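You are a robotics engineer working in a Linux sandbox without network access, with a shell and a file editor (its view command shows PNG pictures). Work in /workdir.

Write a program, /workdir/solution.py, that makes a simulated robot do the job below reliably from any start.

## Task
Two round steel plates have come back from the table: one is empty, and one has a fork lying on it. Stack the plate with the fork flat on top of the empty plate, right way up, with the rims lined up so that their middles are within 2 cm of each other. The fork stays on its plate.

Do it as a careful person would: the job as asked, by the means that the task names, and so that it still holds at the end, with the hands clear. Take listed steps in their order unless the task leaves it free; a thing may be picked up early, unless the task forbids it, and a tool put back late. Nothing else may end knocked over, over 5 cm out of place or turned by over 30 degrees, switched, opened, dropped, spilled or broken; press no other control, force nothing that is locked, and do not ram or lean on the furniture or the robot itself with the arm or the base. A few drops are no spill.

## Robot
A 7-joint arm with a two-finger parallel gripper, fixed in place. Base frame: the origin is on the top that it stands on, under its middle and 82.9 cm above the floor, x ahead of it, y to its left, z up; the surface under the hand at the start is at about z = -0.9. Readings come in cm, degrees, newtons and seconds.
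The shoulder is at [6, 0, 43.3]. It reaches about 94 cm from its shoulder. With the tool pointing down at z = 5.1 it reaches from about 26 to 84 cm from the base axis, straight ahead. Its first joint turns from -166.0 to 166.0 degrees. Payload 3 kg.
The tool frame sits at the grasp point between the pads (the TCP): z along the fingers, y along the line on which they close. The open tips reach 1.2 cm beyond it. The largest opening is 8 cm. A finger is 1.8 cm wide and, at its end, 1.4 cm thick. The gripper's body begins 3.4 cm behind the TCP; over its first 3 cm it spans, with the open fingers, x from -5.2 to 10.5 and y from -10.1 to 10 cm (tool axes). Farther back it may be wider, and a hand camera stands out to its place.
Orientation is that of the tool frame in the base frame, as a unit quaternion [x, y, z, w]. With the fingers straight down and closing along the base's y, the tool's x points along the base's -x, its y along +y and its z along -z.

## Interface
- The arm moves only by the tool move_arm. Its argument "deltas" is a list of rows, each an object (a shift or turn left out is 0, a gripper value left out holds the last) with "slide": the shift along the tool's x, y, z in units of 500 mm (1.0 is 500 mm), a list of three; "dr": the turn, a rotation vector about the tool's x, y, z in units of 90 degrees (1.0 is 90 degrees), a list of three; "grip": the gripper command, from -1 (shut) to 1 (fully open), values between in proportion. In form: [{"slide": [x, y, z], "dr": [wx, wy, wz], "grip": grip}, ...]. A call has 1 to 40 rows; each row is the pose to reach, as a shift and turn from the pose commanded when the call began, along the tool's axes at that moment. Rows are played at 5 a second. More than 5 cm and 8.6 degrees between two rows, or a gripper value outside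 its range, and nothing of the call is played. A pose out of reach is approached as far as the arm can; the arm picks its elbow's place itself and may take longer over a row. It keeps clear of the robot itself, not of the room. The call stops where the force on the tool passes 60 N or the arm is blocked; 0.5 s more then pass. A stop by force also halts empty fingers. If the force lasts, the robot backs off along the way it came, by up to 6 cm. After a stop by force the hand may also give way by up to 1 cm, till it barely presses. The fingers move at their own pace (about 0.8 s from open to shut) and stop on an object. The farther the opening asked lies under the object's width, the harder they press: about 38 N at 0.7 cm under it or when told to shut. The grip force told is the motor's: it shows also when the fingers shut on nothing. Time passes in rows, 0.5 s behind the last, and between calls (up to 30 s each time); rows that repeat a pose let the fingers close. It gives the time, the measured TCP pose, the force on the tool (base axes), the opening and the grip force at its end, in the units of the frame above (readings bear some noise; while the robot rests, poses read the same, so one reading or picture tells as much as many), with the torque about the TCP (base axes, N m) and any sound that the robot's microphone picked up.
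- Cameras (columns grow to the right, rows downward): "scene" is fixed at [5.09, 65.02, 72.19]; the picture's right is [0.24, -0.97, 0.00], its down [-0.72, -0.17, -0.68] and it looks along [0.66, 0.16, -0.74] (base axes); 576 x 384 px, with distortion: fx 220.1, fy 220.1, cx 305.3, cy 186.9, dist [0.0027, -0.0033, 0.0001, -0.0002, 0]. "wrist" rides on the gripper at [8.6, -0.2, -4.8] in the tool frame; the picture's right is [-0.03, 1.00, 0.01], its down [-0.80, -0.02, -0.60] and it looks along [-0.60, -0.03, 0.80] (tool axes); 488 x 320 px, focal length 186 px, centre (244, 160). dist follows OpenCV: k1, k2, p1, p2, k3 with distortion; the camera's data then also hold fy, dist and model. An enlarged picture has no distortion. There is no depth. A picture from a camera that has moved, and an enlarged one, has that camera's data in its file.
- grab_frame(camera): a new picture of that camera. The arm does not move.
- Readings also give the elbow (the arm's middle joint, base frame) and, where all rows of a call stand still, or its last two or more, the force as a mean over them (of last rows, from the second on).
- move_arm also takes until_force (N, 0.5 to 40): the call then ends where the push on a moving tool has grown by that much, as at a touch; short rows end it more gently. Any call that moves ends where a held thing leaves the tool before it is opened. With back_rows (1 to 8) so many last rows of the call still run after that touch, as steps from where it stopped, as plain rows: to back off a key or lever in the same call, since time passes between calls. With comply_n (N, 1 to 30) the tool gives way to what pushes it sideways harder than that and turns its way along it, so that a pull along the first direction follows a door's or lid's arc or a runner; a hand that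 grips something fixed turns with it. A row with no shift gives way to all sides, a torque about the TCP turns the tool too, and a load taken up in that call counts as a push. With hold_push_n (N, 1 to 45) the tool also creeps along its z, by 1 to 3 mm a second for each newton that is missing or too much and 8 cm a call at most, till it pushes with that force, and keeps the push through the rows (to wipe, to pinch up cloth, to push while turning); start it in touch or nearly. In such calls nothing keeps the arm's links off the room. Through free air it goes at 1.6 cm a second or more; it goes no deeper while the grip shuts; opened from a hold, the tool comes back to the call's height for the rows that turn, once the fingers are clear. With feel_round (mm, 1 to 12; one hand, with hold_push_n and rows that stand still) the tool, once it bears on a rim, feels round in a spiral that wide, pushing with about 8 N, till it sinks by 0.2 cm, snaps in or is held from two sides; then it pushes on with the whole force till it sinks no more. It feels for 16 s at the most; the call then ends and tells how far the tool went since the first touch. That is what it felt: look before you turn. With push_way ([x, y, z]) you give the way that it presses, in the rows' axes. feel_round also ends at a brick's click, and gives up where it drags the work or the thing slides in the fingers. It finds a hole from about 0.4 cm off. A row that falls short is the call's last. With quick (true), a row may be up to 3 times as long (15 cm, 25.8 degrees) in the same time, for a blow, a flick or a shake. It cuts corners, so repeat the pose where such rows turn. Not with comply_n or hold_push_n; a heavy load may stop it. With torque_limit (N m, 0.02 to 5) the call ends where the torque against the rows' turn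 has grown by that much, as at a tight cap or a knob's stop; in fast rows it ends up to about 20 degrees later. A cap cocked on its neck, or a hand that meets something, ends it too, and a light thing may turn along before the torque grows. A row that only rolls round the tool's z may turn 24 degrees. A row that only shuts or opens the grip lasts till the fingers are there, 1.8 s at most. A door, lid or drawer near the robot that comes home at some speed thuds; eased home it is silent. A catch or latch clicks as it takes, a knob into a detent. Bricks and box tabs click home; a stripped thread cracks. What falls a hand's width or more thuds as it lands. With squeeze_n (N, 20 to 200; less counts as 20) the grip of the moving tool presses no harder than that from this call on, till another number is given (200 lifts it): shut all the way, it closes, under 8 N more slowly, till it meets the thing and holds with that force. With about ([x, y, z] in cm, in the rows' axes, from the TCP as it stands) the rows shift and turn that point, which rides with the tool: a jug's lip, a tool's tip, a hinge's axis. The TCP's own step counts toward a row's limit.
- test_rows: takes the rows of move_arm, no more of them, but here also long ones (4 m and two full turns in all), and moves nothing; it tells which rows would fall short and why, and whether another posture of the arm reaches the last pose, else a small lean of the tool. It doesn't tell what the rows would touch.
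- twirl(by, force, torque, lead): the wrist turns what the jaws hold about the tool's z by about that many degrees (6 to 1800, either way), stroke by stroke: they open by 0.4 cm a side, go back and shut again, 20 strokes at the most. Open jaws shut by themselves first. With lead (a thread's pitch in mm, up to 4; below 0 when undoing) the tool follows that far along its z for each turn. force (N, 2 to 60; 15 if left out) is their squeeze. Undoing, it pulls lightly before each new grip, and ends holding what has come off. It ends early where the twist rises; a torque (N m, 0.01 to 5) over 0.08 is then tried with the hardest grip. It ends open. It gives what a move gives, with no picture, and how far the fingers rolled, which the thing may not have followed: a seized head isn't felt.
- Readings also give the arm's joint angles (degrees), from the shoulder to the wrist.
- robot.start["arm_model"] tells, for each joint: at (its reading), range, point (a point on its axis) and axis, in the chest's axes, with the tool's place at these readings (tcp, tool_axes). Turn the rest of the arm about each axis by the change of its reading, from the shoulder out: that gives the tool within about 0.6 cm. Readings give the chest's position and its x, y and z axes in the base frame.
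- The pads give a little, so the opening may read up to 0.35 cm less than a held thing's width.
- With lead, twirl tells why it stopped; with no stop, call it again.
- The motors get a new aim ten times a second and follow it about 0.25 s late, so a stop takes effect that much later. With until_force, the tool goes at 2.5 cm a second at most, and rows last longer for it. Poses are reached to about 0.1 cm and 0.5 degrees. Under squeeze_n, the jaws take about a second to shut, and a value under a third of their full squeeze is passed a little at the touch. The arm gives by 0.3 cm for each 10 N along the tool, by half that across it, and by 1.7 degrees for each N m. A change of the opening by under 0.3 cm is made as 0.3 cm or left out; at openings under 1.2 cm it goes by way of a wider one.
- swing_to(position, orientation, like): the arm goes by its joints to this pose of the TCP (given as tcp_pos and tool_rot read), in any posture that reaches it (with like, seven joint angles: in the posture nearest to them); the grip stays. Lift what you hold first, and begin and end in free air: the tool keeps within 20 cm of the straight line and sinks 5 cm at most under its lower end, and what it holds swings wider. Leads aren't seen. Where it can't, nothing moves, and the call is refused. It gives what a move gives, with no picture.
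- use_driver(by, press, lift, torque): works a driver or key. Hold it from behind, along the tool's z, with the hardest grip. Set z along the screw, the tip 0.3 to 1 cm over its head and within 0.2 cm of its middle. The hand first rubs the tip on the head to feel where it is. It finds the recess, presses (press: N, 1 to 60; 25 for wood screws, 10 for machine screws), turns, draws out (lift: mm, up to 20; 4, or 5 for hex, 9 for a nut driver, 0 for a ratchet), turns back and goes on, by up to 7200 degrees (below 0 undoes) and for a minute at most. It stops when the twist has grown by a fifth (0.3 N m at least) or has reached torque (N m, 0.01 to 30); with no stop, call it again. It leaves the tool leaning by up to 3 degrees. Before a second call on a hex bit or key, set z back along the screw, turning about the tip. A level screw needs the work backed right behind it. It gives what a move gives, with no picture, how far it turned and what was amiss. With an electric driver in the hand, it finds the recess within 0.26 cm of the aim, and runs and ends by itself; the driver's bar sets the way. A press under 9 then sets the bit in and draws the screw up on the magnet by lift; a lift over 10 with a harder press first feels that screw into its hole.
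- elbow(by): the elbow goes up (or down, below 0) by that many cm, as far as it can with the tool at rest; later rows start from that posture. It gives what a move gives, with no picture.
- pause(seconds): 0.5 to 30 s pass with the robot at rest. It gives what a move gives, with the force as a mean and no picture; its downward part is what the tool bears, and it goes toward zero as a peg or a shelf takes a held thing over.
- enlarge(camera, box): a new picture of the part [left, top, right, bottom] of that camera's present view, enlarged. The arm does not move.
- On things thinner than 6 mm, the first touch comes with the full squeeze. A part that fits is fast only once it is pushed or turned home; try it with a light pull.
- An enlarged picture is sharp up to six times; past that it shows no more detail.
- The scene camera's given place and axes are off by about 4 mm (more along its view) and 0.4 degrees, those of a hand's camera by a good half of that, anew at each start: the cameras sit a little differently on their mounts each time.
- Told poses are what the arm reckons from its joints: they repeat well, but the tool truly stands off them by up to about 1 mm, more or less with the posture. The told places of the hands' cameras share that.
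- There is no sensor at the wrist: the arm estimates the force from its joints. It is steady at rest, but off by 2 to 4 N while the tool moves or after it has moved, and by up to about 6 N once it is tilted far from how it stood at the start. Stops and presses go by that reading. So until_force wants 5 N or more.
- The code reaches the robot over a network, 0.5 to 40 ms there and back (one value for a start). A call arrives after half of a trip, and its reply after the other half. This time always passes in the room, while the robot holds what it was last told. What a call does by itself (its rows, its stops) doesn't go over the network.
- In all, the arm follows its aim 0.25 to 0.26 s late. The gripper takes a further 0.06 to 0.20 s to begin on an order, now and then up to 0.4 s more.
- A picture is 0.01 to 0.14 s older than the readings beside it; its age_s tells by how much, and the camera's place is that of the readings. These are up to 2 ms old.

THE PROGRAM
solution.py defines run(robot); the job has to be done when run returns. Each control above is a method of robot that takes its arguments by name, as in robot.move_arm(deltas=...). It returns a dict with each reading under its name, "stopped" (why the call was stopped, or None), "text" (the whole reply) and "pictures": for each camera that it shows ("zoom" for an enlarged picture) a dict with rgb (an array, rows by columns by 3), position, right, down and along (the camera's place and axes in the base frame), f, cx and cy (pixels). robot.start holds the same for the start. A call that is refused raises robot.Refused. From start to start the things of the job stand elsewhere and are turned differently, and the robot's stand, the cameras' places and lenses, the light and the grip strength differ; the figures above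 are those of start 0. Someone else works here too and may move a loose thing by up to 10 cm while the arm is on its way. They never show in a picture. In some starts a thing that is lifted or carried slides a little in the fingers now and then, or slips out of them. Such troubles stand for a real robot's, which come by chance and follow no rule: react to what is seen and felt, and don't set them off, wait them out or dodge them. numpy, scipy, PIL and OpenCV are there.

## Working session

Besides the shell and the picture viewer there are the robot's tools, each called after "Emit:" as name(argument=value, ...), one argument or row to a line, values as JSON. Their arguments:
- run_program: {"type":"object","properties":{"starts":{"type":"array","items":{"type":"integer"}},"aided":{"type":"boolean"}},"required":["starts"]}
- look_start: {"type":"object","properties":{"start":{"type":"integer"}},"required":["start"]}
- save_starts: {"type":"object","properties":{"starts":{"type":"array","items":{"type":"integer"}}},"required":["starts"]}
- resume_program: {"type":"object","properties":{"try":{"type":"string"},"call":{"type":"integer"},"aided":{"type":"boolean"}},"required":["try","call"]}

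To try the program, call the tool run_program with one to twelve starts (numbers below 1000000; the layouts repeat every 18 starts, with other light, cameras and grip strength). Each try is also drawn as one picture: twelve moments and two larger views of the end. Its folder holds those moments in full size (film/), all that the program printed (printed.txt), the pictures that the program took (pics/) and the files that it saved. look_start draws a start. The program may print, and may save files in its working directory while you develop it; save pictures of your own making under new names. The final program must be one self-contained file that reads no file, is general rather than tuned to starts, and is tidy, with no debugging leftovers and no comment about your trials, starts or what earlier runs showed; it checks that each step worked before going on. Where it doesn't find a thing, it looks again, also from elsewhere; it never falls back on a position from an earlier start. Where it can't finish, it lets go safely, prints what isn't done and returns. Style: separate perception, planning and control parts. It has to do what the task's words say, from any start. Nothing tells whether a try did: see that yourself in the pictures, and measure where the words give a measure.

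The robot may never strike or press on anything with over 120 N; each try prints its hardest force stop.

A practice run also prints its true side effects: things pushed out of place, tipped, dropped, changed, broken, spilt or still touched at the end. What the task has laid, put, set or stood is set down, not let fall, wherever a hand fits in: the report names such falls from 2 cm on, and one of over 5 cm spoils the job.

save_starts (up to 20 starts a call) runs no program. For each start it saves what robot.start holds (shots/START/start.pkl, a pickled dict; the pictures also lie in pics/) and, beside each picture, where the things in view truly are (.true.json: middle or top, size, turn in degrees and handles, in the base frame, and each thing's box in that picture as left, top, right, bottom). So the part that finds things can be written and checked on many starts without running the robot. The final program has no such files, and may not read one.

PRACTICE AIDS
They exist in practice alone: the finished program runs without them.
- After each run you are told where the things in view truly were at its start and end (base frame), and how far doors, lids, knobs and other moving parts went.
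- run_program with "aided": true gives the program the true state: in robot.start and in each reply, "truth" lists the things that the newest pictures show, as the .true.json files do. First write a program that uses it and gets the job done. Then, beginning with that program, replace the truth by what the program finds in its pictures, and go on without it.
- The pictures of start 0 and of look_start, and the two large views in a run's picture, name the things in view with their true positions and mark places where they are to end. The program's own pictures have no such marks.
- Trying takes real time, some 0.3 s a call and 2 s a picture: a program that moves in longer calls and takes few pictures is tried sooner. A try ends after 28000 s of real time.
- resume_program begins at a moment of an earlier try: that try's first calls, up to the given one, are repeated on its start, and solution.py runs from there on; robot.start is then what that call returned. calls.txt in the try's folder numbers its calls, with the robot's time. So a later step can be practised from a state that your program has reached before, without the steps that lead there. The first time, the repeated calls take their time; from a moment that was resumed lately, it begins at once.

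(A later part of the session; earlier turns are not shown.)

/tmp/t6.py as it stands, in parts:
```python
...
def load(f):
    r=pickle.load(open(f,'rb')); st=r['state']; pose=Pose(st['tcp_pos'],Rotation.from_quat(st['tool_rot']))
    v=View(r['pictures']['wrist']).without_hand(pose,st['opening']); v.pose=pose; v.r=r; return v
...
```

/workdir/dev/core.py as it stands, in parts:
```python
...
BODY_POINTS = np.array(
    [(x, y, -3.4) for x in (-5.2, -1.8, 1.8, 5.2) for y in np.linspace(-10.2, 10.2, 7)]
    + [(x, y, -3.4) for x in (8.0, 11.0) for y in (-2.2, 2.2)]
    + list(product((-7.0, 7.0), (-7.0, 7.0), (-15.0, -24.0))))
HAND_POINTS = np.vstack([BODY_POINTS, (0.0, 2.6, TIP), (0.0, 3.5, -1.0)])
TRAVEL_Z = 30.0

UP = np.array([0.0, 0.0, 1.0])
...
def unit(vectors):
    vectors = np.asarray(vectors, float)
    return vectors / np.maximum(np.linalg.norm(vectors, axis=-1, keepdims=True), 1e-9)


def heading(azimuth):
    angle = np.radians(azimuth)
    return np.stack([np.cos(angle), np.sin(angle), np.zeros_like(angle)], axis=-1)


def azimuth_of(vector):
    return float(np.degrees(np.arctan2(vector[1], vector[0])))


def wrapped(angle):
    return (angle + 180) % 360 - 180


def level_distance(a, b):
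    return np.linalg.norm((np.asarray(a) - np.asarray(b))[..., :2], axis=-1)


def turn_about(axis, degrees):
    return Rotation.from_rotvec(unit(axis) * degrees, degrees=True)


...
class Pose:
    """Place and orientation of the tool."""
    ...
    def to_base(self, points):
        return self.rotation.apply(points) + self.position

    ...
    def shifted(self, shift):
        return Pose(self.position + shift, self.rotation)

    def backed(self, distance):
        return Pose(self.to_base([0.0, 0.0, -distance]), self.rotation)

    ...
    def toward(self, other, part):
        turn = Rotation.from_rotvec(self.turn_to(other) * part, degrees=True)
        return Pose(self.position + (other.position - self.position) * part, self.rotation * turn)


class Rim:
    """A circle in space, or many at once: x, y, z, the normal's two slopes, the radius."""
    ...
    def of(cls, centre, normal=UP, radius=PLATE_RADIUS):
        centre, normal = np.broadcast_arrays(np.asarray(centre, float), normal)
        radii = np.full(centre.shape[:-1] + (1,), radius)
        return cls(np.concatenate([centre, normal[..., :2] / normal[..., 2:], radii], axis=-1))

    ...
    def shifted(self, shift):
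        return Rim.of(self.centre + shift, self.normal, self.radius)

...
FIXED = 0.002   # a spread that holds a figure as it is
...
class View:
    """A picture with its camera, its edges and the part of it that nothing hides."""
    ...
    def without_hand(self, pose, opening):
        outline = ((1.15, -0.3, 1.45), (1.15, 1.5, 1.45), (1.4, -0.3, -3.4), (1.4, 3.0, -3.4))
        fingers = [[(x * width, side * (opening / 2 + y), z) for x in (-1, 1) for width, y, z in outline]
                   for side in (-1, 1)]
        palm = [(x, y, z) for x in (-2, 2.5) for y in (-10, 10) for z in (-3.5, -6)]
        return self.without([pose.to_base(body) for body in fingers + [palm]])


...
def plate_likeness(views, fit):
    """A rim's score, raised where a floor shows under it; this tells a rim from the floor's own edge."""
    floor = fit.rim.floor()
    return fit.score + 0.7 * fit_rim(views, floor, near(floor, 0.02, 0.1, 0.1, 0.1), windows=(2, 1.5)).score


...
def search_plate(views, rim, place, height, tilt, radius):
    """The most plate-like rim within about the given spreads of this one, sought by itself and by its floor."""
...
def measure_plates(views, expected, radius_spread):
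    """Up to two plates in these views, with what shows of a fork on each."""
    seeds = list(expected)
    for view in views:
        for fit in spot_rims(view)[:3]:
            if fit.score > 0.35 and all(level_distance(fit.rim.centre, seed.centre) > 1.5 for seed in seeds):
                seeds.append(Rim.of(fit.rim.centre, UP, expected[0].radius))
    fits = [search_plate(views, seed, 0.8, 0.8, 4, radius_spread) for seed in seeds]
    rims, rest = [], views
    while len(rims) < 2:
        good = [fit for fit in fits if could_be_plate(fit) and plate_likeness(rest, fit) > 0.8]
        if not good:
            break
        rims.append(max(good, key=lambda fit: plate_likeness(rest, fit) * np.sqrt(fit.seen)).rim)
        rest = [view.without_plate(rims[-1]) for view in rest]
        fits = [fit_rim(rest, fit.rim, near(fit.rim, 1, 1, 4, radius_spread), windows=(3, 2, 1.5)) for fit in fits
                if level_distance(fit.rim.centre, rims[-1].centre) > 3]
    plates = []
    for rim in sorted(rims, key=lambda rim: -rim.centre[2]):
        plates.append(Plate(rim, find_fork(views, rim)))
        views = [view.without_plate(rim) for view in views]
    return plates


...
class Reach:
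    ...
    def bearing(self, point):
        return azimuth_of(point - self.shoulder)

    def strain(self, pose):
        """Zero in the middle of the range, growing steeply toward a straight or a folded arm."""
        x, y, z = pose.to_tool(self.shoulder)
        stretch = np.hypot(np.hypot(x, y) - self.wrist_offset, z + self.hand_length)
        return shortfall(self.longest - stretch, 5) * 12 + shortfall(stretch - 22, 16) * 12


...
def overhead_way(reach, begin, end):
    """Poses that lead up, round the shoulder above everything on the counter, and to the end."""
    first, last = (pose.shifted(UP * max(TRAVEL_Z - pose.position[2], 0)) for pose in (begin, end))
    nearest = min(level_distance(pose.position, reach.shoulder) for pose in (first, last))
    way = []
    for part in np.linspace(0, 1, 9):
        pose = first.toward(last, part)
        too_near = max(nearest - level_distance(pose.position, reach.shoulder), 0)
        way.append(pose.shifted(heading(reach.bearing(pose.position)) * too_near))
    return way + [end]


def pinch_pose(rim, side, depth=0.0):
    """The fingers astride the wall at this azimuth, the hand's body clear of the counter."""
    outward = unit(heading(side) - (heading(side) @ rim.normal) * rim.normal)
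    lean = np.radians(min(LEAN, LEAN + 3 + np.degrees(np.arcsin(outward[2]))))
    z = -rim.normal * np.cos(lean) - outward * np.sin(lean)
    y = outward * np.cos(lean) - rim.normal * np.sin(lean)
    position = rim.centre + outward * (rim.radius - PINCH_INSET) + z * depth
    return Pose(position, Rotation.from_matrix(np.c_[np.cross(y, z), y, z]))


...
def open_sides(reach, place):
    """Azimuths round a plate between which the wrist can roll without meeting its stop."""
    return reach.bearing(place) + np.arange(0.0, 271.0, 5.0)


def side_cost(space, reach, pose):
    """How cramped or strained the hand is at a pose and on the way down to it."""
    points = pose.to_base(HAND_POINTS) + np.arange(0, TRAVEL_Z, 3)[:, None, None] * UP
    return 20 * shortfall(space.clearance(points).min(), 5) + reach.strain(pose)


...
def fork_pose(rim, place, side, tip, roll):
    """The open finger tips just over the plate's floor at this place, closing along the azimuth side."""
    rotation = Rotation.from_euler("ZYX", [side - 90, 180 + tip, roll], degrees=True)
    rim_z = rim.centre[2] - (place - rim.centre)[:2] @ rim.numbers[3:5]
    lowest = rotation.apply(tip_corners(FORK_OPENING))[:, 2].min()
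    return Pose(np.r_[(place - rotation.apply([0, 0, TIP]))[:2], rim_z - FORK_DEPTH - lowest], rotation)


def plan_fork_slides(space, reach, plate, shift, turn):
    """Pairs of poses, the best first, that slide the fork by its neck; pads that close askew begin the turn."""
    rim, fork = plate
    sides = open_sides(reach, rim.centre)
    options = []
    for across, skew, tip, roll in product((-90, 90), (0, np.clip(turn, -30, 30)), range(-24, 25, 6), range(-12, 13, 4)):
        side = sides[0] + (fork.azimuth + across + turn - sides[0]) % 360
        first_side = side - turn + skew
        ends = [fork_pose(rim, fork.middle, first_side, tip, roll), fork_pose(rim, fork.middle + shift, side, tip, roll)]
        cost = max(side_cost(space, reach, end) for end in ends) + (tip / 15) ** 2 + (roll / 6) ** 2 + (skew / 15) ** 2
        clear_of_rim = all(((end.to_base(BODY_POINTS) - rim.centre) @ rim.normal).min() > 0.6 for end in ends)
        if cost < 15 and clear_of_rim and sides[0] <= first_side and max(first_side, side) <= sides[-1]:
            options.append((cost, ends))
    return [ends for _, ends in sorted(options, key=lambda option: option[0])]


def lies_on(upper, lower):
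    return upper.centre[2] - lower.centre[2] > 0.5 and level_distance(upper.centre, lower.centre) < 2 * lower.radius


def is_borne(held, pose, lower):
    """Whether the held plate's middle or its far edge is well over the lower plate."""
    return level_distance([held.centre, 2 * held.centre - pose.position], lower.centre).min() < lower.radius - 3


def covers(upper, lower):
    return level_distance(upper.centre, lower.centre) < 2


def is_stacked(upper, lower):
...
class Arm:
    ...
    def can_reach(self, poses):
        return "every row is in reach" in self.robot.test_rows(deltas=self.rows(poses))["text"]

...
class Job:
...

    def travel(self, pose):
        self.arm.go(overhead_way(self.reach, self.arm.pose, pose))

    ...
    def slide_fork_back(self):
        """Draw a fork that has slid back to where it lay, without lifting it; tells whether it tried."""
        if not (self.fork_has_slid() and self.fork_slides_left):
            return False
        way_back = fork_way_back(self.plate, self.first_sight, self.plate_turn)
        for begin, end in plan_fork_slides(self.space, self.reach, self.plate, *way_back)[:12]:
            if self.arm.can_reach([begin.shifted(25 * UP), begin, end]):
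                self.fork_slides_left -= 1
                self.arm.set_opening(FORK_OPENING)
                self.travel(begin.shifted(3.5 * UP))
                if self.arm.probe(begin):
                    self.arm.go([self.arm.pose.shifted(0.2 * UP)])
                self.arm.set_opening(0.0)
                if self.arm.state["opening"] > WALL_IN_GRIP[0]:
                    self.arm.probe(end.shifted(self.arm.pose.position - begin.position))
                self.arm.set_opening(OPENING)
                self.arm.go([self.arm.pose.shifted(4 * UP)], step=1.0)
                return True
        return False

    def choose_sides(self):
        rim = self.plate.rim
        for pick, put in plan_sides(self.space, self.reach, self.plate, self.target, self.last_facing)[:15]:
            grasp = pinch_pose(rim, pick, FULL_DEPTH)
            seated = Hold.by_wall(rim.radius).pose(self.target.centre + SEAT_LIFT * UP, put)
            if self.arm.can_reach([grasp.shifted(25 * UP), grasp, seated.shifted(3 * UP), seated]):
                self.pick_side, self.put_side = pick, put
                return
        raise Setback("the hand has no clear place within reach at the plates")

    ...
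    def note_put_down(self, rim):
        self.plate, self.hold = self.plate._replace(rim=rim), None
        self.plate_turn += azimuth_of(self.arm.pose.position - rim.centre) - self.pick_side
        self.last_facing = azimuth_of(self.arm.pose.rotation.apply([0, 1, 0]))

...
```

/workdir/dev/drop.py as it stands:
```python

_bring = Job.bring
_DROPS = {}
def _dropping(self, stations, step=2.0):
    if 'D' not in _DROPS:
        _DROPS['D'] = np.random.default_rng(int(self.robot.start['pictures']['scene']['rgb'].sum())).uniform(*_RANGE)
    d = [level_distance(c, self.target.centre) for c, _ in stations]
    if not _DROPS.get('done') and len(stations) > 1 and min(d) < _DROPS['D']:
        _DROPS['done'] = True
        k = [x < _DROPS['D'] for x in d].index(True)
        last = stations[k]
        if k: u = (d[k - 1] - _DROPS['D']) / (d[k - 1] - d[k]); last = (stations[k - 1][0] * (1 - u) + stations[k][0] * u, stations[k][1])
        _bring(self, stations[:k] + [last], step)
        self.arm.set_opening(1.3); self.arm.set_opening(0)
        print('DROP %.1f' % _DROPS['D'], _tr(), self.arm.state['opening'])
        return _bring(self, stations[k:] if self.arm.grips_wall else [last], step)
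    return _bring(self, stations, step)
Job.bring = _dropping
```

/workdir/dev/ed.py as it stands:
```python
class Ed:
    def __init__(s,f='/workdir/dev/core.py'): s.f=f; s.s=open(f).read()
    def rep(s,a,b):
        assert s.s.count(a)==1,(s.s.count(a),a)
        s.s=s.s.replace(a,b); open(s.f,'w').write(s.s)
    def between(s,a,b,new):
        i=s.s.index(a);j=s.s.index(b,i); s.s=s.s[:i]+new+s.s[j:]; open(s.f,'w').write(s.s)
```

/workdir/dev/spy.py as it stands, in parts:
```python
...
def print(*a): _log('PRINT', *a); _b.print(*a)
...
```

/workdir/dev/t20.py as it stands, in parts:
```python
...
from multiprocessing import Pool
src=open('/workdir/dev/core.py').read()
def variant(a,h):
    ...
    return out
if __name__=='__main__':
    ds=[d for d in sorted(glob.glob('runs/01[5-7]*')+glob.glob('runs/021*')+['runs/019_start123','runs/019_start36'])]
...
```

Emit:
run_program(
  starts=[118,108,123,32,39,44],
  aided=true,
)

```text
start 118: the program ran to its end; ended at 243 s after 179 calls; force stops 0; side effects: none; picture: runs/026_start118/film.png
truly, at the start (base frame, cm): steel plate middle [33.1, 35.0, 1.1], turned -132.0 degrees; steel plate middle [75.2, 49.9, 1.1], turned -44.0 degrees; rice tin lid middle [55.4, -2.9, 9.4], turned -175.0 degrees; rice tin middle [55.4, -2.9, 4.9], turned -175.0 degrees; lump of jaggery middle [44.0, -8.9, 1.6], turned -173.0 degrees; lump of jaggery middle [40.7, -6.9, 1.6], turned -162.0 degrees; red gas valve middle [54.9, -29.0, 19.7], turned to 0.0 degrees (shut 90.0, open 0.0); jaggery bowl middle [41.4, -9.5, 1.7], turned 172.0 degrees; lump of jaggery middle [42.1, -12.1, 1.5], turned -175.0 degrees; lump of jaggery middle [38.8, -10.1, 1.8], turned -175.0 degrees; tea pan middle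 [49.9, 11.8, 4.8], turned -132.0 degrees; steel tumbler middle [28.3, -1.1, 4.5], turned -132.0 degrees; rice cooker plug middle [78.7, -12.0, 20.9], turned -132.0 degrees; steel tumbler middle [32.4, 10.6, 4.5], turned -113.0 degrees; rice cooker lid middle [76.5, 8.1, 17.6], turned -132.0 degrees; small tea tin lid middle [68.0, -15.2, 4.9], turned -146.0 degrees
truly, at the end (base frame, cm): steel plate middle [74.7, 48.9, 2.8], turned -119.0 degrees; steel plate middle [74.7, 48.9, 1.1], turned -46.0 degrees; fork middle [72.4, 48.7, 3.0], turned -115.0 degrees; small steel bowl middle [58.0, 33.0, 1.9], turned -130.0 degrees; blender speed dial middle [88.1, 35.3, 8.4], turned to 0.0 degrees (shut 0.0, open 120.0); top left drawer unit drawer middle [55.5, 41.6, -13.0], slid to 0.0 (shut 0.0, open 47.5); kitchen spray bottle middle [97.6, 51.9, 11.1], turned -171.0 degrees; sponge middle [67.9, 82.9, 1.5]; dish cloth middle [90.0, 70.3, 0.0], its own corners [[89.3, 86.9, 0.0], [73.8, 70.4, 0.1], [90.4, 54.6, 0.0], [105.9, 71.1, 0.0]], 100% lying open; tea pan middle [49.9, 11.8, 4.8], turned -132.0 degrees; tea strainer middle [43.0, 22.0, 2.3], turned -132.0 degrees; blender middle [95.0, 29.1, 7.4], turned -132.0 degrees
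truly, parts that move: red gas valve turns from 90 (shut) to 0 (open) degrees: 0 at the start, 0 to 0 on the way, 0 at the end; rice cooker heat dial turns from 210 (shut) to 0 (open) degrees: 210 at the start, 210 to 210 on the way, 210 at the end; blender speed dial turns from 0 (shut) to 120 (open) degrees: 0 at the start, 0 to 0 on the way, 0 at the end; top left drawer unit drawer slides from 0 (shut) to 475 (open) mm: 0 at the start, 0 to 0 on the way, 0 at the end; second left drawer unit drawer slides from 0 (shut) to 475 (open) mm: 0 at the start, 0 to 0 on the way, 0 at the end; top sink unit drawer slides from 0 (shut) to 475 (open) mm: 0 at the start, 0 to 0 on the way, 0 at the end
DROP 14.2 a [61.4, 54.1, 3.2] -127 12 | b [75.2, 49.9, 1.1] -44 0 | f [60.4, 54.3, 3.2] -127 12 0.0
Setback: the plate slipped out of the fingers.
Setback: the plate slipped out of the fingers.
SLID a [74.4, 50.0, 3.2] -125 2 | b [75.3, 49.9, 1.1] -44 0 | f [71.9, 50.1, 3.5] -122 2
Setback: the plate does not lie flat and centred.
The plates are stacked: middles 0.0 cm apart, tilt 0.6 degrees.
The fork is on its plate, but no longer lies as it did.
TRUE [0.  0.  1.7] tilt 1 fork [-2.3 -0.2  0.2]

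start 108: the program ran to its end; ended at 218 s after 151 calls; force stops 0; side effects: none; picture: runs/026_start108/film.png
truly, at the start (base frame, cm): steel plate middle [33.2, 36.9, 0.3], turned -131.0 degrees; steel plate middle [72.2, 51.2, 0.3], turned -63.0 degrees; tea strainer middle [43.4, 24.2, 1.5], turned -131.0 degrees; tea pan middle [53.7, 14.7, 4.0], turned -134.0 degrees; steel tumbler middle [31.3, 14.3, 3.7], turned -121.0 degrees; rice tin lid middle [58.3, -2.6, 8.6], turned -80.0 degrees; rice cooker heat dial middle [68.8, 18.1, 4.3], turned to 210.0 degrees (shut 210.0, open 0.0); steel tumbler middle [30.5, -0.4, 3.7], turned -119.0 degrees; rice tin middle [58.3, -2.6, 4.1], turned -80.0 degrees; small steel bowl middle [55.5, 36.0, 1.1], turned -117.0 degrees; lump of jaggery middle [41.4, -4.9, 0.8], turned -139.0 degrees; rice cooker lid middle [77.2, 10.9, 16.8], turned -131.0 degrees; lump of jaggery middle [45.2, -5.5, 0.7], turned -150.0 degrees; fork middle [33.2, 36.9, 0.6], turned -131.0 degrees; jaggery bowl middle [43.1, -7.1, 0.9], turned -165.0 degrees; lump of jaggery middle [40.9, -8.6, 1.0], turned -152.0 degrees
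truly, at the end (base frame, cm): steel plate middle [72.2, 51.3, 2.0], turned -163.0 degrees; steel plate middle [72.2, 51.3, 0.3], turned -63.0 degrees; fork middle [72.9, 51.3, 2.3], turned -164.0 degrees; small steel bowl middle [55.5, 36.0, 1.1], turned -117.0 degrees; sponge middle [71.0, 80.1, 0.7]; blender speed dial middle [88.2, 38.3, 7.6], turned to 0.0 degrees (shut 0.0, open 120.0); top left drawer unit drawer middle [55.5, 44.0, -13.8], slid to 0.0 (shut 0.0, open 47.5); kitchen spray bottle trigger middle [100.1, 58.3, 17.1], turned to -0.0 degrees (shut 0.0, open 20.0); rice cooker heat dial middle [68.8, 18.1, 4.3], turned to 210.0 degrees (shut 210.0, open 0.0); tea pan middle [53.7, 14.7, 4.0], turned -134.0 degrees; dish cloth middle [89.4, 73.4, -0.8], its own corners [[88.4, 90.0, -0.8], [73.2, 73.1, -0.7], [90.1, 57.7, -0.8], [105.3, 74.5, -0.8]], 100% lying open; blender jug middle [93.6, 30.4, 24.4], turned -131.0 degrees; tea strainer middle [43.4, 24.2, 1.5], turned -131.0 degrees; kitchen spray bottle middle [100.0, 55.2, 10.3], turned -91.0 degrees; blender lid middle [95.2, 32.3, 35.3], turned -131.0 degrees
truly, parts that move: rice cooker heat dial turns from 210 (shut) to 0 (open) degrees: 210 at the start, 210 to 210 on the way, 210 at the end; blender speed dial turns from 0 (shut) to 120 (open) degrees: 0 at the start, 0 to 0 on the way, 0 at the end; top left drawer unit drawer slides from 0 (shut) to 475 (open) mm: 0 at the start, 0 to 0 on the way, 0 at the end; second left drawer unit drawer slides from 0 (shut) to 475 (open) mm: 0 at the start, 0 to 0 on the way, 0 at the end; kitchen spray bottle trigger turns from 0 (shut) to 20 (open) degrees: -0 at the start, -0 to -0 on the way, -0 at the end; top sink unit drawer slides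 from 0 (shut) to 475 (open) mm: 0 at the start, 0 to 0 on the way, 0 at the end
DROP 17.5 a [55.8, 57.8, 1.9] -132 9 | b [72.2, 51.2, 0.3] -63 0 | f [55.8, 57.9, 2.2] -131 9 0.0
Setback: the plate slipped out of the fingers.
Setback: the plate with the fork is no longer where it was.
Setback: the plate with the fork is no longer where it was.
The plates are stacked: middles 0.1 cm apart, tilt 0.9 degrees.
TRUE [0.  0.  1.7] tilt 1 fork [0.7 0.  0.3]

start 123: the program ran to its end; ended at 164 s after 107 calls; force stops 0; side effects: none; picture: runs/026_start123/film.png
truly, at the start (base frame, cm): steel plate middle [28.4, 29.7, 1.0], turned -128.0 degrees; steel plate middle [65.8, 42.9, 1.0], turned -27.0 degrees; fork middle [28.4, 29.7, 1.3], turned -128.0 degrees
truly, at the end (base frame, cm): steel plate middle [65.9, 43.0, 2.7], turned 163.0 degrees; steel plate middle [65.9, 43.0, 1.0], turned -27.0 degrees; fork middle [67.4, 43.0, 2.9], turned 166.0 degrees; small steel bowl middle [48.7, 32.4, 1.8], turned -142.0 degrees; sponge middle [59.0, 77.2, 1.4]; blender speed dial middle [83.3, 33.6, 8.3], turned to 0.0 degrees (shut 0.0, open 120.0); dish cloth middle [82.9, 68.7, -0.1], its own corners [[81.1, 85.2, -0.1], [66.7, 67.7, 0.0], [84.3, 53.0, -0.1], [98.7, 70.5, -0.1]], 100% lying open; tea pan middle [50.8, 11.2, 4.7], turned -134.0 degrees; blender jug middle [89.0, 25.9, 25.0], turned -128.0 degrees
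truly, parts that move: blender speed dial turns from 0 (shut) to 120 (open) degrees: 0 at the start, 0 to 0 on the way, 0 at the end; rice cooker heat dial turns from 210 (shut) to 0 (open) degrees: 210 at the start, 210 to 210 on the way, 210 at the end; blender drive turns from 0 (shut) to 180 (open) degrees: -0 at the start, -0 to -0 on the way, -0 at the end; second left drawer unit drawer slides from 0 (shut) to 475 (open) mm: 0 at the start, 0 to 0 on the way, 0 at the end; top left drawer unit drawer slides from 0 (shut) to 475 (open) mm: 0 at the start, 0 to 0 on the way, 0 at the end; top sink unit drawer slides from 0 (shut) to 475 (open) mm: 0 at the start, 0 to 0 on the way, 0 at the end
DROP 13.9 a [54.4, 52.6, 3.0] -129 11 | b [65.8, 42.9, 1.0] -27 0 | f [50.0, 57.3, 2.1] -140 2 0.0
Setback: the plate slipped out of the fingers.
The plates are stacked: middles 0.1 cm apart, tilt 0.5 degrees.
TRUE [0.  0.  1.7] tilt 0 fork [1.5 0.  0.2]

start 32: the program ran to its end; ended at 136 s after 92 calls; force stops 0; side effects: none; picture: runs/026_start32/film.png
truly, at the start (base frame, cm): steel plate middle [52.8, 5.3, 0.8], turned -174.0 degrees; steel plate middle [92.5, -6.8, 0.8], turned -4.0 degrees; fork middle [52.8, 5.3, 1.1], turned -174.0 degrees; tea strainer middle [51.4, -10.9, 1.9], turned -174.0 degrees; steel tumbler middle [33.7, -15.2, 4.2], turned -174.0 degrees; small steel bowl middle [69.1, -5.5, 1.6], turned -145.0 degrees; tea pan middle [51.0, -24.0, 4.5], turned 169.0 degrees
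truly, at the end (base frame, cm): steel plate middle [93.4, -6.3, 2.5], turned -32.0 degrees; steel plate middle [93.4, -6.4, 0.8], turned -1.0 degrees; blender speed dial middle [93.6, -31.6, 8.0], turned to 0.0 degrees (shut 0.0, open 120.0); fork middle [94.1, -6.5, 2.7], turned -32.0 degrees; small steel bowl middle [69.1, -5.5, 1.6], turned -145.0 degrees; blender jug middle [92.0, -41.0, 24.8], turned -174.0 degrees; rice cooker heat dial middle [65.6, -32.9, 4.8], turned to 210.0 degrees (shut 210.0, open 0.0); blender lid middle [94.5, -40.8, 35.8], turned -174.0 degrees; blender middle [94.5, -40.8, 7.1], turned -174.0 degrees; rice cooker lid middle [66.7, -43.9, 17.3], turned -174.0 degrees; tea pan middle [51.0, -24.0, 4.5], turned 169.0 degrees; kitchen spray bottle middle [113.2, -26.0, 10.8], turned -173.0 degrees; kitchen spray bottle trigger middle [116.3, -25.7, 17.6], turned to -0.0 degrees (shut 0.0, open 20.0); rice cooker middle [66.7, -43.9, 7.2], turned -174.0 degrees; top left drawer unit drawer middle [73.8, -5.0, -13.3], slid to 0.0 (shut 0.0, open 47.5); tea strainer middle [51.4, -10.9, 1.9], turned -174.0 degrees
truly, parts that move: blender speed dial turns from 0 (shut) to 120 (open) degrees: 0 at the start, 0 to 0 on the way, 0 at the end; rice cooker heat dial turns from 210 (shut) to 0 (open) degrees: 210 at the start, 210 to 210 on the way, 210 at the end; top left drawer unit drawer slides from 0 (shut) to 475 (open) mm: 0 at the start, 0 to 0 on the way, 0 at the end; second left drawer unit drawer slides from 0 (shut) to 475 (open) mm: 0 at the start, 0 to 0 on the way, 0 at the end; kitchen spray bottle trigger turns from 0 (shut) to 20 (open) degrees: -0 at the start, -0 to -0 on the way, -0 at the end; top sink unit drawer slides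 from 0 (shut) to 475 (open) mm: 0 at the start, 0 to 0 on the way, 0 at the end
DROP 3.7 a [92.2, -3.8, 2.9] -116 10 | b [92.5, -6.8, 0.8] -4 0 | f [92.3, -3.8, 3.1] -116 10 0.0
Setback: the plate slipped out of the fingers.
The plates are stacked: middles 0.1 cm apart, tilt 2.0 degrees.
TRUE [0.  0.1 1.7] tilt 2 fork [ 0.7 -0.2  0.2]

start 39: the program ran to its end; ended at 67 s after 52 calls; force stops 0; side effects: none; picture: runs/026_start39/film.png
truly, at the start (base frame, cm): steel plate middle [38.5, 36.2, 0.8], turned -137.0 degrees; steel plate middle [71.6, 47.0, 0.8], turned -42.0 degrees; tea strainer middle [47.2, 22.5, 1.8], turned -137.0 degrees; tea pan middle [52.3, 10.6, 4.5], turned -144.0 degrees; small steel bowl middle [61.0, 29.4, 1.6], turned -153.0 degrees; fork middle [38.5, 36.2, 1.1], turned -137.0 degrees; steel tumbler middle [35.6, 8.4, 4.2], turned -137.0 degrees; rice cooker heat dial middle [71.8, 13.5, 4.8], turned to 210.0 degrees (shut 210.0, open 0.0); rice cooker lid middle [79.2, 5.4, 17.3], turned -137.0 degrees; rice tin lid middle [60.4, -6.7, 9.1], turned -171.0 degrees; steel tumbler middle [31.3, -1.1, 4.2], turned -117.0 degrees; rice tin middle [60.4, -6.7, 4.6], turned -171.0 degrees; rice cooker middle [79.2, 5.4, 7.2], turned -137.0 degrees; lump of jaggery middle [47.1, -8.4, 1.3], turned -151.0 degrees; lump of jaggery middle [43.4, -7.8, 1.3], turned -139.0 degrees
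truly, at the end (base frame, cm): steel plate middle [72.4, 46.7, 2.5], turned -139.0 degrees; steel plate middle [72.3, 46.8, 0.8], turned -41.0 degrees; fork middle [72.8, 46.6, 2.7], turned -136.0 degrees; small steel bowl middle [61.0, 29.4, 1.6], turned -153.0 degrees; sponge middle [75.1, 75.0, 1.2]; top left drawer unit drawer middle [61.5, 40.7, -13.3], slid to 0.0 (shut 0.0, open 47.5); tea strainer middle [47.2, 22.5, 1.8], turned -137.0 degrees; blender speed dial middle [93.3, 31.4, 8.0], turned to 0.0 degrees (shut 0.0, open 120.0); tea pan middle [52.3, 10.6, 4.5], turned -144.0 degrees; rice cooker heat dial middle [71.8, 13.5, 4.8], turned to 210.0 degrees (shut 210.0, open 0.0)
truly, parts that move: rice cooker heat dial turns from 210 (shut) to 0 (open) degrees: 210 at the start, 210 to 210 on the way, 210 at the end; blender speed dial turns from 0 (shut) to 120 (open) degrees: 0 at the start, 0 to 0 on the way, 0 at the end; top left drawer unit drawer slides from 0 (shut) to 475 (open) mm: 0 at the start, 0 to 0 on the way, 0 at the end; second left drawer unit drawer slides from 0 (shut) to 475 (open) mm: 0 at the start, 0 to 0 on the way, 0 at the end
DROP 5.9 a [67.3, 50.6, 3.2] -138 5 | b [71.6, 47.0, 0.8] -42 0 | f [67.7, 50.5, 3.4] -135 5 0.31
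SLID a [71.5, 46.9, 2.6] -139 3 | b [72.1, 46.9, 0.8] -41 0 | f [72.0, 46.8, 2.8] -136 3
The plates are stacked: middles 0.1 cm apart, tilt 1.6 degrees.
TRUE [ 0.1 -0.1  1.7] tilt 2 fork [ 0.4 -0.1  0.2]

start 44: the program ran to its end; ended at 185 s after 128 calls; force stops 0; side effects: fork was pushed out of place; picture: runs/026_start44/film.png
truly, at the start (base frame, cm): steel plate middle [38.2, 32.1, 0.4], turned -136.0 degrees; steel plate middle [77.2, 41.1, 0.4], turned -113.0 degrees; rice tin lid middle [55.0, -10.4, 8.6], turned -178.0 degrees; tea pan middle [54.5, 7.2, 4.0], turned -135.0 degrees; rice tin middle [55.0, -10.4, 4.1], turned -178.0 degrees; rice cooker lid middle [79.6, 2.2, 16.9], turned -136.0 degrees; rice cooker heat dial middle [72.0, 10.1, 4.3], turned to 210.0 degrees (shut 210.0, open 0.0); tea strainer middle [47.2, 18.5, 1.5], turned -136.0 degrees; rice cooker middle [79.7, 2.2, 6.7], turned -136.0 degrees; lump of jaggery middle [42.8, -11.3, 0.8], turned -119.0 degrees; steel tumbler middle [32.6, 7.4, 3.7], turned -96.0 degrees; lump of jaggery middle [44.4, -14.7, 0.7], turned -121.0 degrees; rice cooker plug middle [80.3, -17.9, 20.1], turned -136.0 degrees; jaggery bowl middle [41.8, -13.8, 0.9], turned -133.0 degrees; small tea tin lid middle [63.6, -21.3, 4.1], turned -159.0 degrees; steel tumbler middle [30.9, -3.5, 3.7], turned -136.0 degrees
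truly, at the end (base frame, cm): steel plate middle [77.1, 41.0, 2.0], turned 175.0 degrees; steel plate middle [77.1, 41.0, 0.4], turned -112.0 degrees; small steel bowl middle [58.2, 30.4, 1.1], turned -107.0 degrees; rice cooker heat dial middle [72.0, 10.1, 4.3], turned to 210.0 degrees (shut 210.0, open 0.0); blender speed dial middle [93.1, 28.6, 7.6], turned to 0.0 degrees (shut 0.0, open 120.0); blender jug middle [97.8, 20.2, 24.4], turned -136.0 degrees; rice cooker lid middle [79.6, 2.2, 16.9], turned -136.0 degrees; fork middle [79.0, 46.5, 2.2], turned 159.0 degrees; tea pan middle [54.5, 7.2, 4.0], turned -135.0 degrees; rice cooker middle [79.7, 2.2, 6.7], turned -136.0 degrees; blender middle [99.6, 21.9, 6.6], turned -136.0 degrees; tea strainer middle [47.2, 18.5, 1.5], turned -136.0 degrees; top left drawer unit drawer middle [61.1, 37.1, -13.8], slid to 0.0 (shut 0.0, open 47.5); kitchen spray bottle middle [105.8, 47.5, 10.3], turned 178.0 degrees; blender cord middle [101.6, 6.1, 4.7]; rice tin lid middle [55.0, -10.4, 8.6], turned -178.0 degrees
truly, parts that move: rice cooker heat dial turns from 210 (shut) to 0 (open) degrees: 210 at the start, 210 to 210 on the way, 210 at the end; blender speed dial turns from 0 (shut) to 120 (open) degrees: 0 at the start, 0 to 0 on the way, 0 at the end; top left drawer unit drawer slides from 0 (shut) to 475 (open) mm: 0 at the start, 0 to 0 on the way, 0 at the end; second left drawer unit drawer slides from 0 (shut) to 475 (open) mm: 0 at the start, 0 to 0 on the way, 0 at the end
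Setback: the plate slipped out of the fingers.
DROP 17.1 a [64.9, 52.5, 2.1] -140 10 | b [77.2, 41.1, 0.4] -113 0 | f [61.7, 57.8, 1.3] -149 3 0.0
Setback: the plate slipped out of the fingers.
The plates are stacked: middles 0.1 cm apart, tilt 0.7 degrees.
The fork is on its plate, but no longer lies as it did.
TRUE [0.  0.  1.6] tilt 1 fork [1.9 5.5 0.2]
```

```bash
cd /workdir && for s in 44 118; do echo == $s; grep -E "fork_has|^test|plan_sides" runs/026_start$s/log.txt | cut -c1-150 | uniq -c | tail -16; done; echo == 108; grep -E "measure_plates|look_again|plan_sides|PRINT" runs/026_start108/log.txt | tail -n +8 | cut -c1-190
```

```text
== 44
      1 ## fork_has_slid 0.0s False [0. 0.] 0 true [0. 0.] 0
      1 ## plan_sides 0.0s [149.88 150.01 154.88 150.01]
      1 test every row is in reach
      1 ## fork_has_slid 0.0s False [ 0.22 -0.59] 0 true [ 0.  -0.4] -2
      1 ## plan_sides 0.0s [151.97 155.01 146.97 155.01]
      1 test every row is in reach
      1 ## plan_sides 0.0s [291.83 245.04 206.83 150.04]
      1 test every row is in reach
      2 ## fork_has_slid 0.0s True [-3.45 -4.67] 13 true [-1.9 -5.5] 16
== 118
      1 ## fork_has_slid 0.0s False [0. 0.] 0 true [0. 0.] 0
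      1 ## plan_sides 0.0s [167.36 170.91 162.36 170.91]
      1 test every row is in reach
      1 ## plan_sides 0.0s [164.51 170.92 149.51 170.92]
      1 test every row is in reach
      1 ## plan_sides 0.0s [164.49 170.93 159.49 170.93]
      1 test every row is in reach
      1 ## fork_has_slid 0.0s True [ 3.03 -0.36] -2 true [2.4 0. ] -3
      1 ## fork_has_slid 0.0s True [ 2.93 -0.54] -2 true [2.4 0. ] -3
      1 ## plan_sides 0.0s [166.   170.89 171.   170.89]
      1 test every row is in reach
      2 ## fork_has_slid 0.0s True [ 2.79 -0.15] -3 true [2.3 0.2] -4
== 108
PRINT DROP 17.5 a [55.8, 57.8, 1.9] -132 9 | b [72.2, 51.2, 0.3] -63 0 | f [55.8, 57.9, 2.2] -131 9 0.0
PRINT Setback: the plate slipped out of the fingers.
## measure_plates 4.2s ['erra [-0.23 -0.23  0.09] tilt 9.2/9 r 12.53 fork 0.90', 'errb [-0.36 -0.29  0.19] tilt 0.4/0 r 12.53 fork 0.04']
## measure_plates 2.6s ['errb [-0.27 -0.25  0.17] tilt 0.3/0 r 12.53 fork 0.54', 'erra [-0.27 -0.32 -1.51] tilt 5.2/9 r 12.53 fork 0.86']
## plan_sides 0.0s [164.31 162.73 169.31 162.73]
pic 19 wrist ['pick', 'g', 'look_again']
PRINT Setback: the plate with the fork is no longer where it was.
## measure_plates 3.4s ['erra [-0.31 -0.1  -0.1 ] tilt 9.7/9 r 12.54 fork 0.89', 'errb [-0.27 -0.28  0.02] tilt 0.2/0 r 12.53 fork 0.04']
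## measure_plates 2.2s ['errb [-0.2  -0.27  0.13] tilt 0.1/0 r 12.53 fork 0.58', 'erra [-0.26 -0.3  -1.57] tilt 5.0/9 r 12.53 fork 0.88']
## plan_sides 0.0s [164.3  162.69 159.3  162.69]
pic 26 wrist ['pick', 'g', 'look_again']
PRINT Setback: the plate with the fork is no longer where it was.
## measure_plates 3.4s ['erra [-0.31 -0.18  0.01] tilt 9.6/9 r 12.53 fork 0.88', 'errb [-0.4 -0.3  0.2] tilt 0.4/0 r 12.53 fork 0.03']
## measure_plates 3.5s ['erra [-0.17 -0.23  0.11] tilt 9.0/9 r 12.54 fork 0.87', 'errb [-0.25 -0.25  0.12] tilt 0.4/0 r 12.53 fork 0.03']
## plan_sides 0.0s [194.38 162.73 189.38 162.73]
pic 33 wrist ['pick', 'g', 'look_again']
## look_again 0.1s erra [ 0.03 -0.32  0.15] tilt 9.4/9 r 12.54
pic 34 wrist ['pick', 'g', 'look_again']
## look_again 0.2s erra [ 0.03 -0.32  0.17] tilt 9.3/9 r 12.54
PRINT The plates are stacked: middles 0.1 cm apart, tilt 0.9 degrees.
PRINT TRUE [0.  0.  1.7] tilt 1 fork [0.7 0.  0.3]
```

```bash
cd /workdir && python3 - <<'E'
import pickle,glob,re,numpy as np
s=pickle.load(open('runs/026_start44/data.pkl','rb'))['start']
print(s['arm_model']['range'], s['joint angles'])
J=np.array([[int(x) for x in m.split()] for f in glob.glob('runs/02*/log.txt') for m in re.findall(r'J \[([^\]]*)\]',open(f).read())])
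print(J.min(0),J.max(0))
import json
for k in range(18):
    T=[]
    for f in glob.glob(f'shots/{k}/pics/*.true.json'):
        t=json.load(open(f)); T+= t if isinstance(t,list) else t.get('things',[])
    pl=sorted({tuple(t['centre']) for t in T if t['name']=='steel plate'},key=lambda c:np.hypot(*c[:2])); fk=[t for t in T if t['name']=='fork']
    b=np.array(pl[-1][:2])-[6,0]; br=np.degrees(np.arctan2(b[1],b[0]))
    print(k,'%.0f'%np.hypot(*b),'%.0f'%br,'%.0f'%((fk[0]['yaw']-br+90)%180-90) if fk else '',end=' | ')
E
```

```text
[[-164.0, 164.0], [-99.0, 99.0], [-164.0, 164.0], [6.0, 174.0], [-164.0, 164.0], [-33.0, 179.0], [-209.0, 119.0]] [2.9, 10.5, 1.3, 137.6, -0.4, 32.0, 4.6]
[ -54  -23  -22   30 -125    6 -169] [ 77  92  59 157  16  82  87]
0 84 38 11 | 1 81 33 13 | 2 79 34 8 | 3 81 36  | 4 72 29 13 | 5 73 32 13 | 6 73 33 8 | 7 76 38 8 | 8 82 30 14 | 9 71 32 18 | 10 85 36 12 | 11 77 31 13 | 12 77 25 17 | 13 75 27  | 14 87 -4  | 15 74 36 16 | 16 79 39 10 | 17 74 25 18 | 
```

```bash
cd /workdir/dev && python3 - <<'E'
from ed import *
e=Ed()
e.rep('''    def strain(self, pose):''','''    def facing(self, pose):
        """The azimuth of the tool's y, counted within the range that the wrist can roll through."""
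        middle = self.bearing(pose.position) + MIDDLE_ROLL
        return middle + wrapped(azimuth_of(pose.rotation.apply([0, 1, 0])) - middle)

    def strain(self, pose):''')
e.rep('''TRAVEL_Z = 30.0
''','''MIDDLE_ROLL = 135.0         # of the tool's y from the arm's bearing, halfway between the wrist's stops
MOST_ROLL = 160.0
TRAVEL_Z = 30.0
''')
e.between("    way = []\n    for part in np.linspace(0, 1, 9):","def pinch_pose(",'''    swing = reach.facing(last) - reach.facing(first)
    way = []
    for part in np.linspace(0, 1, 9):
        pose = first.toward(last.swung(-swing), part).swung(swing * part)
        too_near = max(nearest - level_distance(pose.position, reach.shoulder), 0)
        way.append(pose.shifted(heading(reach.bearing(pose.position)) * too_near))
    return way + [end]


''')
e.rep('''    def backed(self, distance):''','''    def swung(self, angle):
        return Pose(self.position, turn_about(UP, angle) * self.rotation)

    def backed(self, distance):''')
e.rep('''    """Azimuths round a plate between which the wrist can roll without meeting its stop."""
    return reach.bearing(place) + np.arange(0.0, 271.0, 5.0)''','''    """Azimuths round a plate at which the wrist is well away from its stops."""
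    return reach.bearing(place) + MIDDLE_ROLL + np.arange(-135.0, 136.0, 5.0)''')
e.between("def plan_fork_slides(","def lies_on(",'''def plan_fork_slides(space, reach, plate, shift, turn):
    """Pairs of poses, the best first, that shift and turn the fork by its neck.

    Where the arm cannot do better, the pads close askew on the fork and leave it a little turned.
    """
    rim, fork = plate

    def best_pose(place, side, skews, tip, roll):
        choices = [(np.inf, None)]
        for skew in skews:
            pose = fork_pose(rim, place, side + skew, tip, roll)
            cost = side_cost(space, reach, pose)
            clear_of_rim = ((pose.to_base(BODY_POINTS) - rim.centre) @ rim.normal).min() > 0.4
            if cost < 13 and clear_of_rim and abs(side + skew - middle) < MOST_ROLL:
                choices.append((cost + 4 * (skew / max(skews)) ** 2, pose))
        return min(choices, key=lambda choice: choice[0])

    middle = reach.bearing(rim.centre) + MIDDLE_ROLL
    across = middle + wrapped(fork.azimuth + 90 - middle)
    options = []
    for side, tip, roll in product((across - 180, across, across + 180), range(-28, 29, 4), range(-12, 13, 4)):
        first_cost, first = best_pose(fork.middle, side, range(-30, 31, 10), tip, roll)
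        last_cost, last = best_pose(fork.middle + shift, side + turn, range(-12, 13, 6), tip, roll)
        if first and last:
            options.append((first_cost + last_cost + (tip / 12) ** 2 + (roll / 5) ** 2, (first, last)))
    return [ends for _, ends in sorted(options, key=lambda option: option[0])]


''')
e.rep("if self.arm.can_reach([begin.shifted(25 * UP), begin, end]):","if self.can_travel(begin, end):")
e.rep("if self.arm.can_reach([grasp.shifted(25 * UP), grasp, seated.shifted(3 * UP), seated]):","if self.can_travel(grasp, seated.shifted(3 * UP), seated):")
e.rep('''    def travel(self, pose):''','''    def can_travel(self, pose, *onward):
        return self.arm.can_reach(overhead_way(self.reach, self.arm.pose, pose) + list(onward))

    def travel(self, pose):''')
e.rep("self.last_facing = azimuth_of(self.arm.pose.rotation.apply([0, 1, 0]))","self.last_facing = self.reach.facing(self.arm.pose)")
E
cd .. && cat > dev/t23.py <<'E'
import sys,pickle,re,numpy as np,cv2
sys.path.insert(0,'/workdir/dev')
import core
from core import *
np.set_printoptions(precision=2,suppress=True)
d='runs/026_start108'; P=pickle.load(open(d+'/data.pkl','rb'))['P']
ce=float(re.search(r'deeper (\S+)',open(d+'/log.txt').read())[1])
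idx=[i for i,p in enumerate(P) if 'look_over' in p['who']][9:12]
def V(p):
    st=p['state']; pose=Pose(st['tcp_pos'],Rotation.from_quat(st['tool_rot']))
    v=View(p['pic']); v.position=v.position+pose.rotation.apply([0,0,ce]); return v.without_hand(pose,st['opening'])
views=[V(P[i]) for i in idx]
sp=core.search_plate
def s2(v,r,*a):
    f=sp(v,r,*a); print(r.centre,'->',f.rim.centre,'%.1f %.2f %.2f'%(f.rim.tilt,f.score,plate_likeness(v,f))); return f
core.search_plate=s2
for k in range(2): print([p.rim.centre for p in measure_plates(views,[Rim.of([55.6,57.6,3.3],UP,12.53),Rim.of([71.9,50.9,1.6],UP,12.53)],FIXED)])
s2(views,Rim.of([55.45,57.6,3.2],unit([-.15,.06,1]),12.53),0.2,0.2,1,FIXED)
E
python3 dev/t23.py
```

```text
[55.6 57.6  3.3] -> [55.18 57.12  3.  ] 10.4 0.37 0.83
[71.9 50.9  1.6] -> [71.93 50.96  1.67] 0.3 0.65 1.00
[array([55.46, 57.63,  3.22]), array([71.93, 50.96,  1.67])]
[55.6 57.6  3.3] -> [55.08 57.08  3.09] 10.9 0.36 0.82
[71.9 50.9  1.6] -> [71.93 50.96  1.67] 0.3 0.65 1.00
[array([55.46, 57.63,  3.22]), array([71.93, 50.96,  1.67])]
[55.45 57.6   3.2 ] -> [55.46 57.63  3.25] 9.0 0.72 1.31
```

```bash
cd /workdir && cat > dev/t24.py <<'E'
import sys,pickle,glob,re,numpy as np
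from multiprocessing import Pool
src=open('/workdir/dev/core.py').read()
L="    fits = [search_plate(views, seed, 0.8, 0.8, 4, radius_spread) for seed in seeds]\n"
assert L in src
V=[L, L.replace(' 4,',' 5,')+"    fits = [search_plate(views, fit.rim, 0.4, 0.5, 2, radius_spread) for fit in fits]\n"]
def job(d):
    import cv2; cv2.setNumThreads(1)
    P=pickle.load(open(d+'/data.pkl','rb'))['P']; out=[]
    m=re.search(r'deeper (\S+).* r (\S+)',open(d+'/log.txt').read()); ce=float(m[1]); r=float(m[2])
    idx=[i for i,p in enumerate(P) if 'look_over' in p['who']][6:]; n=0
    for k in range(0,len(idx),3):
        T=P[idx[k+2]]['T']; a,b=np.array(T['a']['centre']),np.array(T['b']['centre']); dist=np.hypot(*(a-b)[:2])
        if dist>25 or n>=4: continue
        n+=1; row=[]
        for v in V:
            g={}; exec(src.replace(L,v),g); views=[]
            for i in idx[k:k+3]:
                st=P[i]['state']; pose=g['Pose'](st['tcp_pos'],g['Rotation'].from_quat(st['tool_rot']))
                w=g['View'](P[i]['pic']); w.position=w.position+pose.rotation.apply([0,0,ce]); views.append(w.without_hand(pose,st['opening']))
            R=g['Rim']; j=np.random.default_rng(k).normal(size=2)*0.6
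            f=g['measure_plates'](views,[R.of(np.r_[a[:2]+j,b[2]+3.0],g['UP'],r),R.of(b+[0,0,1.3],g['UP'],r)],g['FIXED'])
            f.sort(key=lambda p:-p.fork.score)
            ea=np.linalg.norm(f[0].rim.centre-1.3*f[0].rim.normal-a) if f else 9
            eb=np.linalg.norm(f[1].rim.centre-[0,0,1.3]-b) if len(f)>1 else -1
            row+=[ea,eb]
        out.append((d[5:],round(dist),np.round(row,1)))
    return out
if __name__=='__main__':
    R=sum(Pool(2).map(job,sorted(glob.glob('runs/02[1456]*'))),[])
    print(len(R))
    for r in R:
        if r[2].max()>0.9: print(*r)
E
time python3 dev/t24.py
```

```text
54
021_start28 14 [1.4 0.5 1.4 0.5]
021_start28 14 [0.4 0.7 0.5 1.3]
024_start28 0 [ 9.  -1.   0.6 -1. ]
026_start44 17 [1.7 0.3 0.2 0.3]
real	5m23.229s
user	10m25.438s
sys	0m14.643s
```

```bash
cd /workdir/dev && python3 - <<'E'
from ed import *
e=Ed()
e.rep("    fits = [search_plate(views, seed, 0.8, 0.8, 4, radius_spread) for seed in seeds]\n",
"    fits = [search_plate(views, seed, 0.8, 0.8, 5, radius_spread) for seed in seeds]\n    fits = [search_plate(views, fit.rim, 0.4, 0.5, 2, radius_spread) for fit in fits]\n")
E
cp core.py core_v15.py; cd .. && (cat dev/core.py dev/spy.py dev/drop.py; echo "_RANGE=(0.1,20)") > solution.py
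```

```text
(no output)
```

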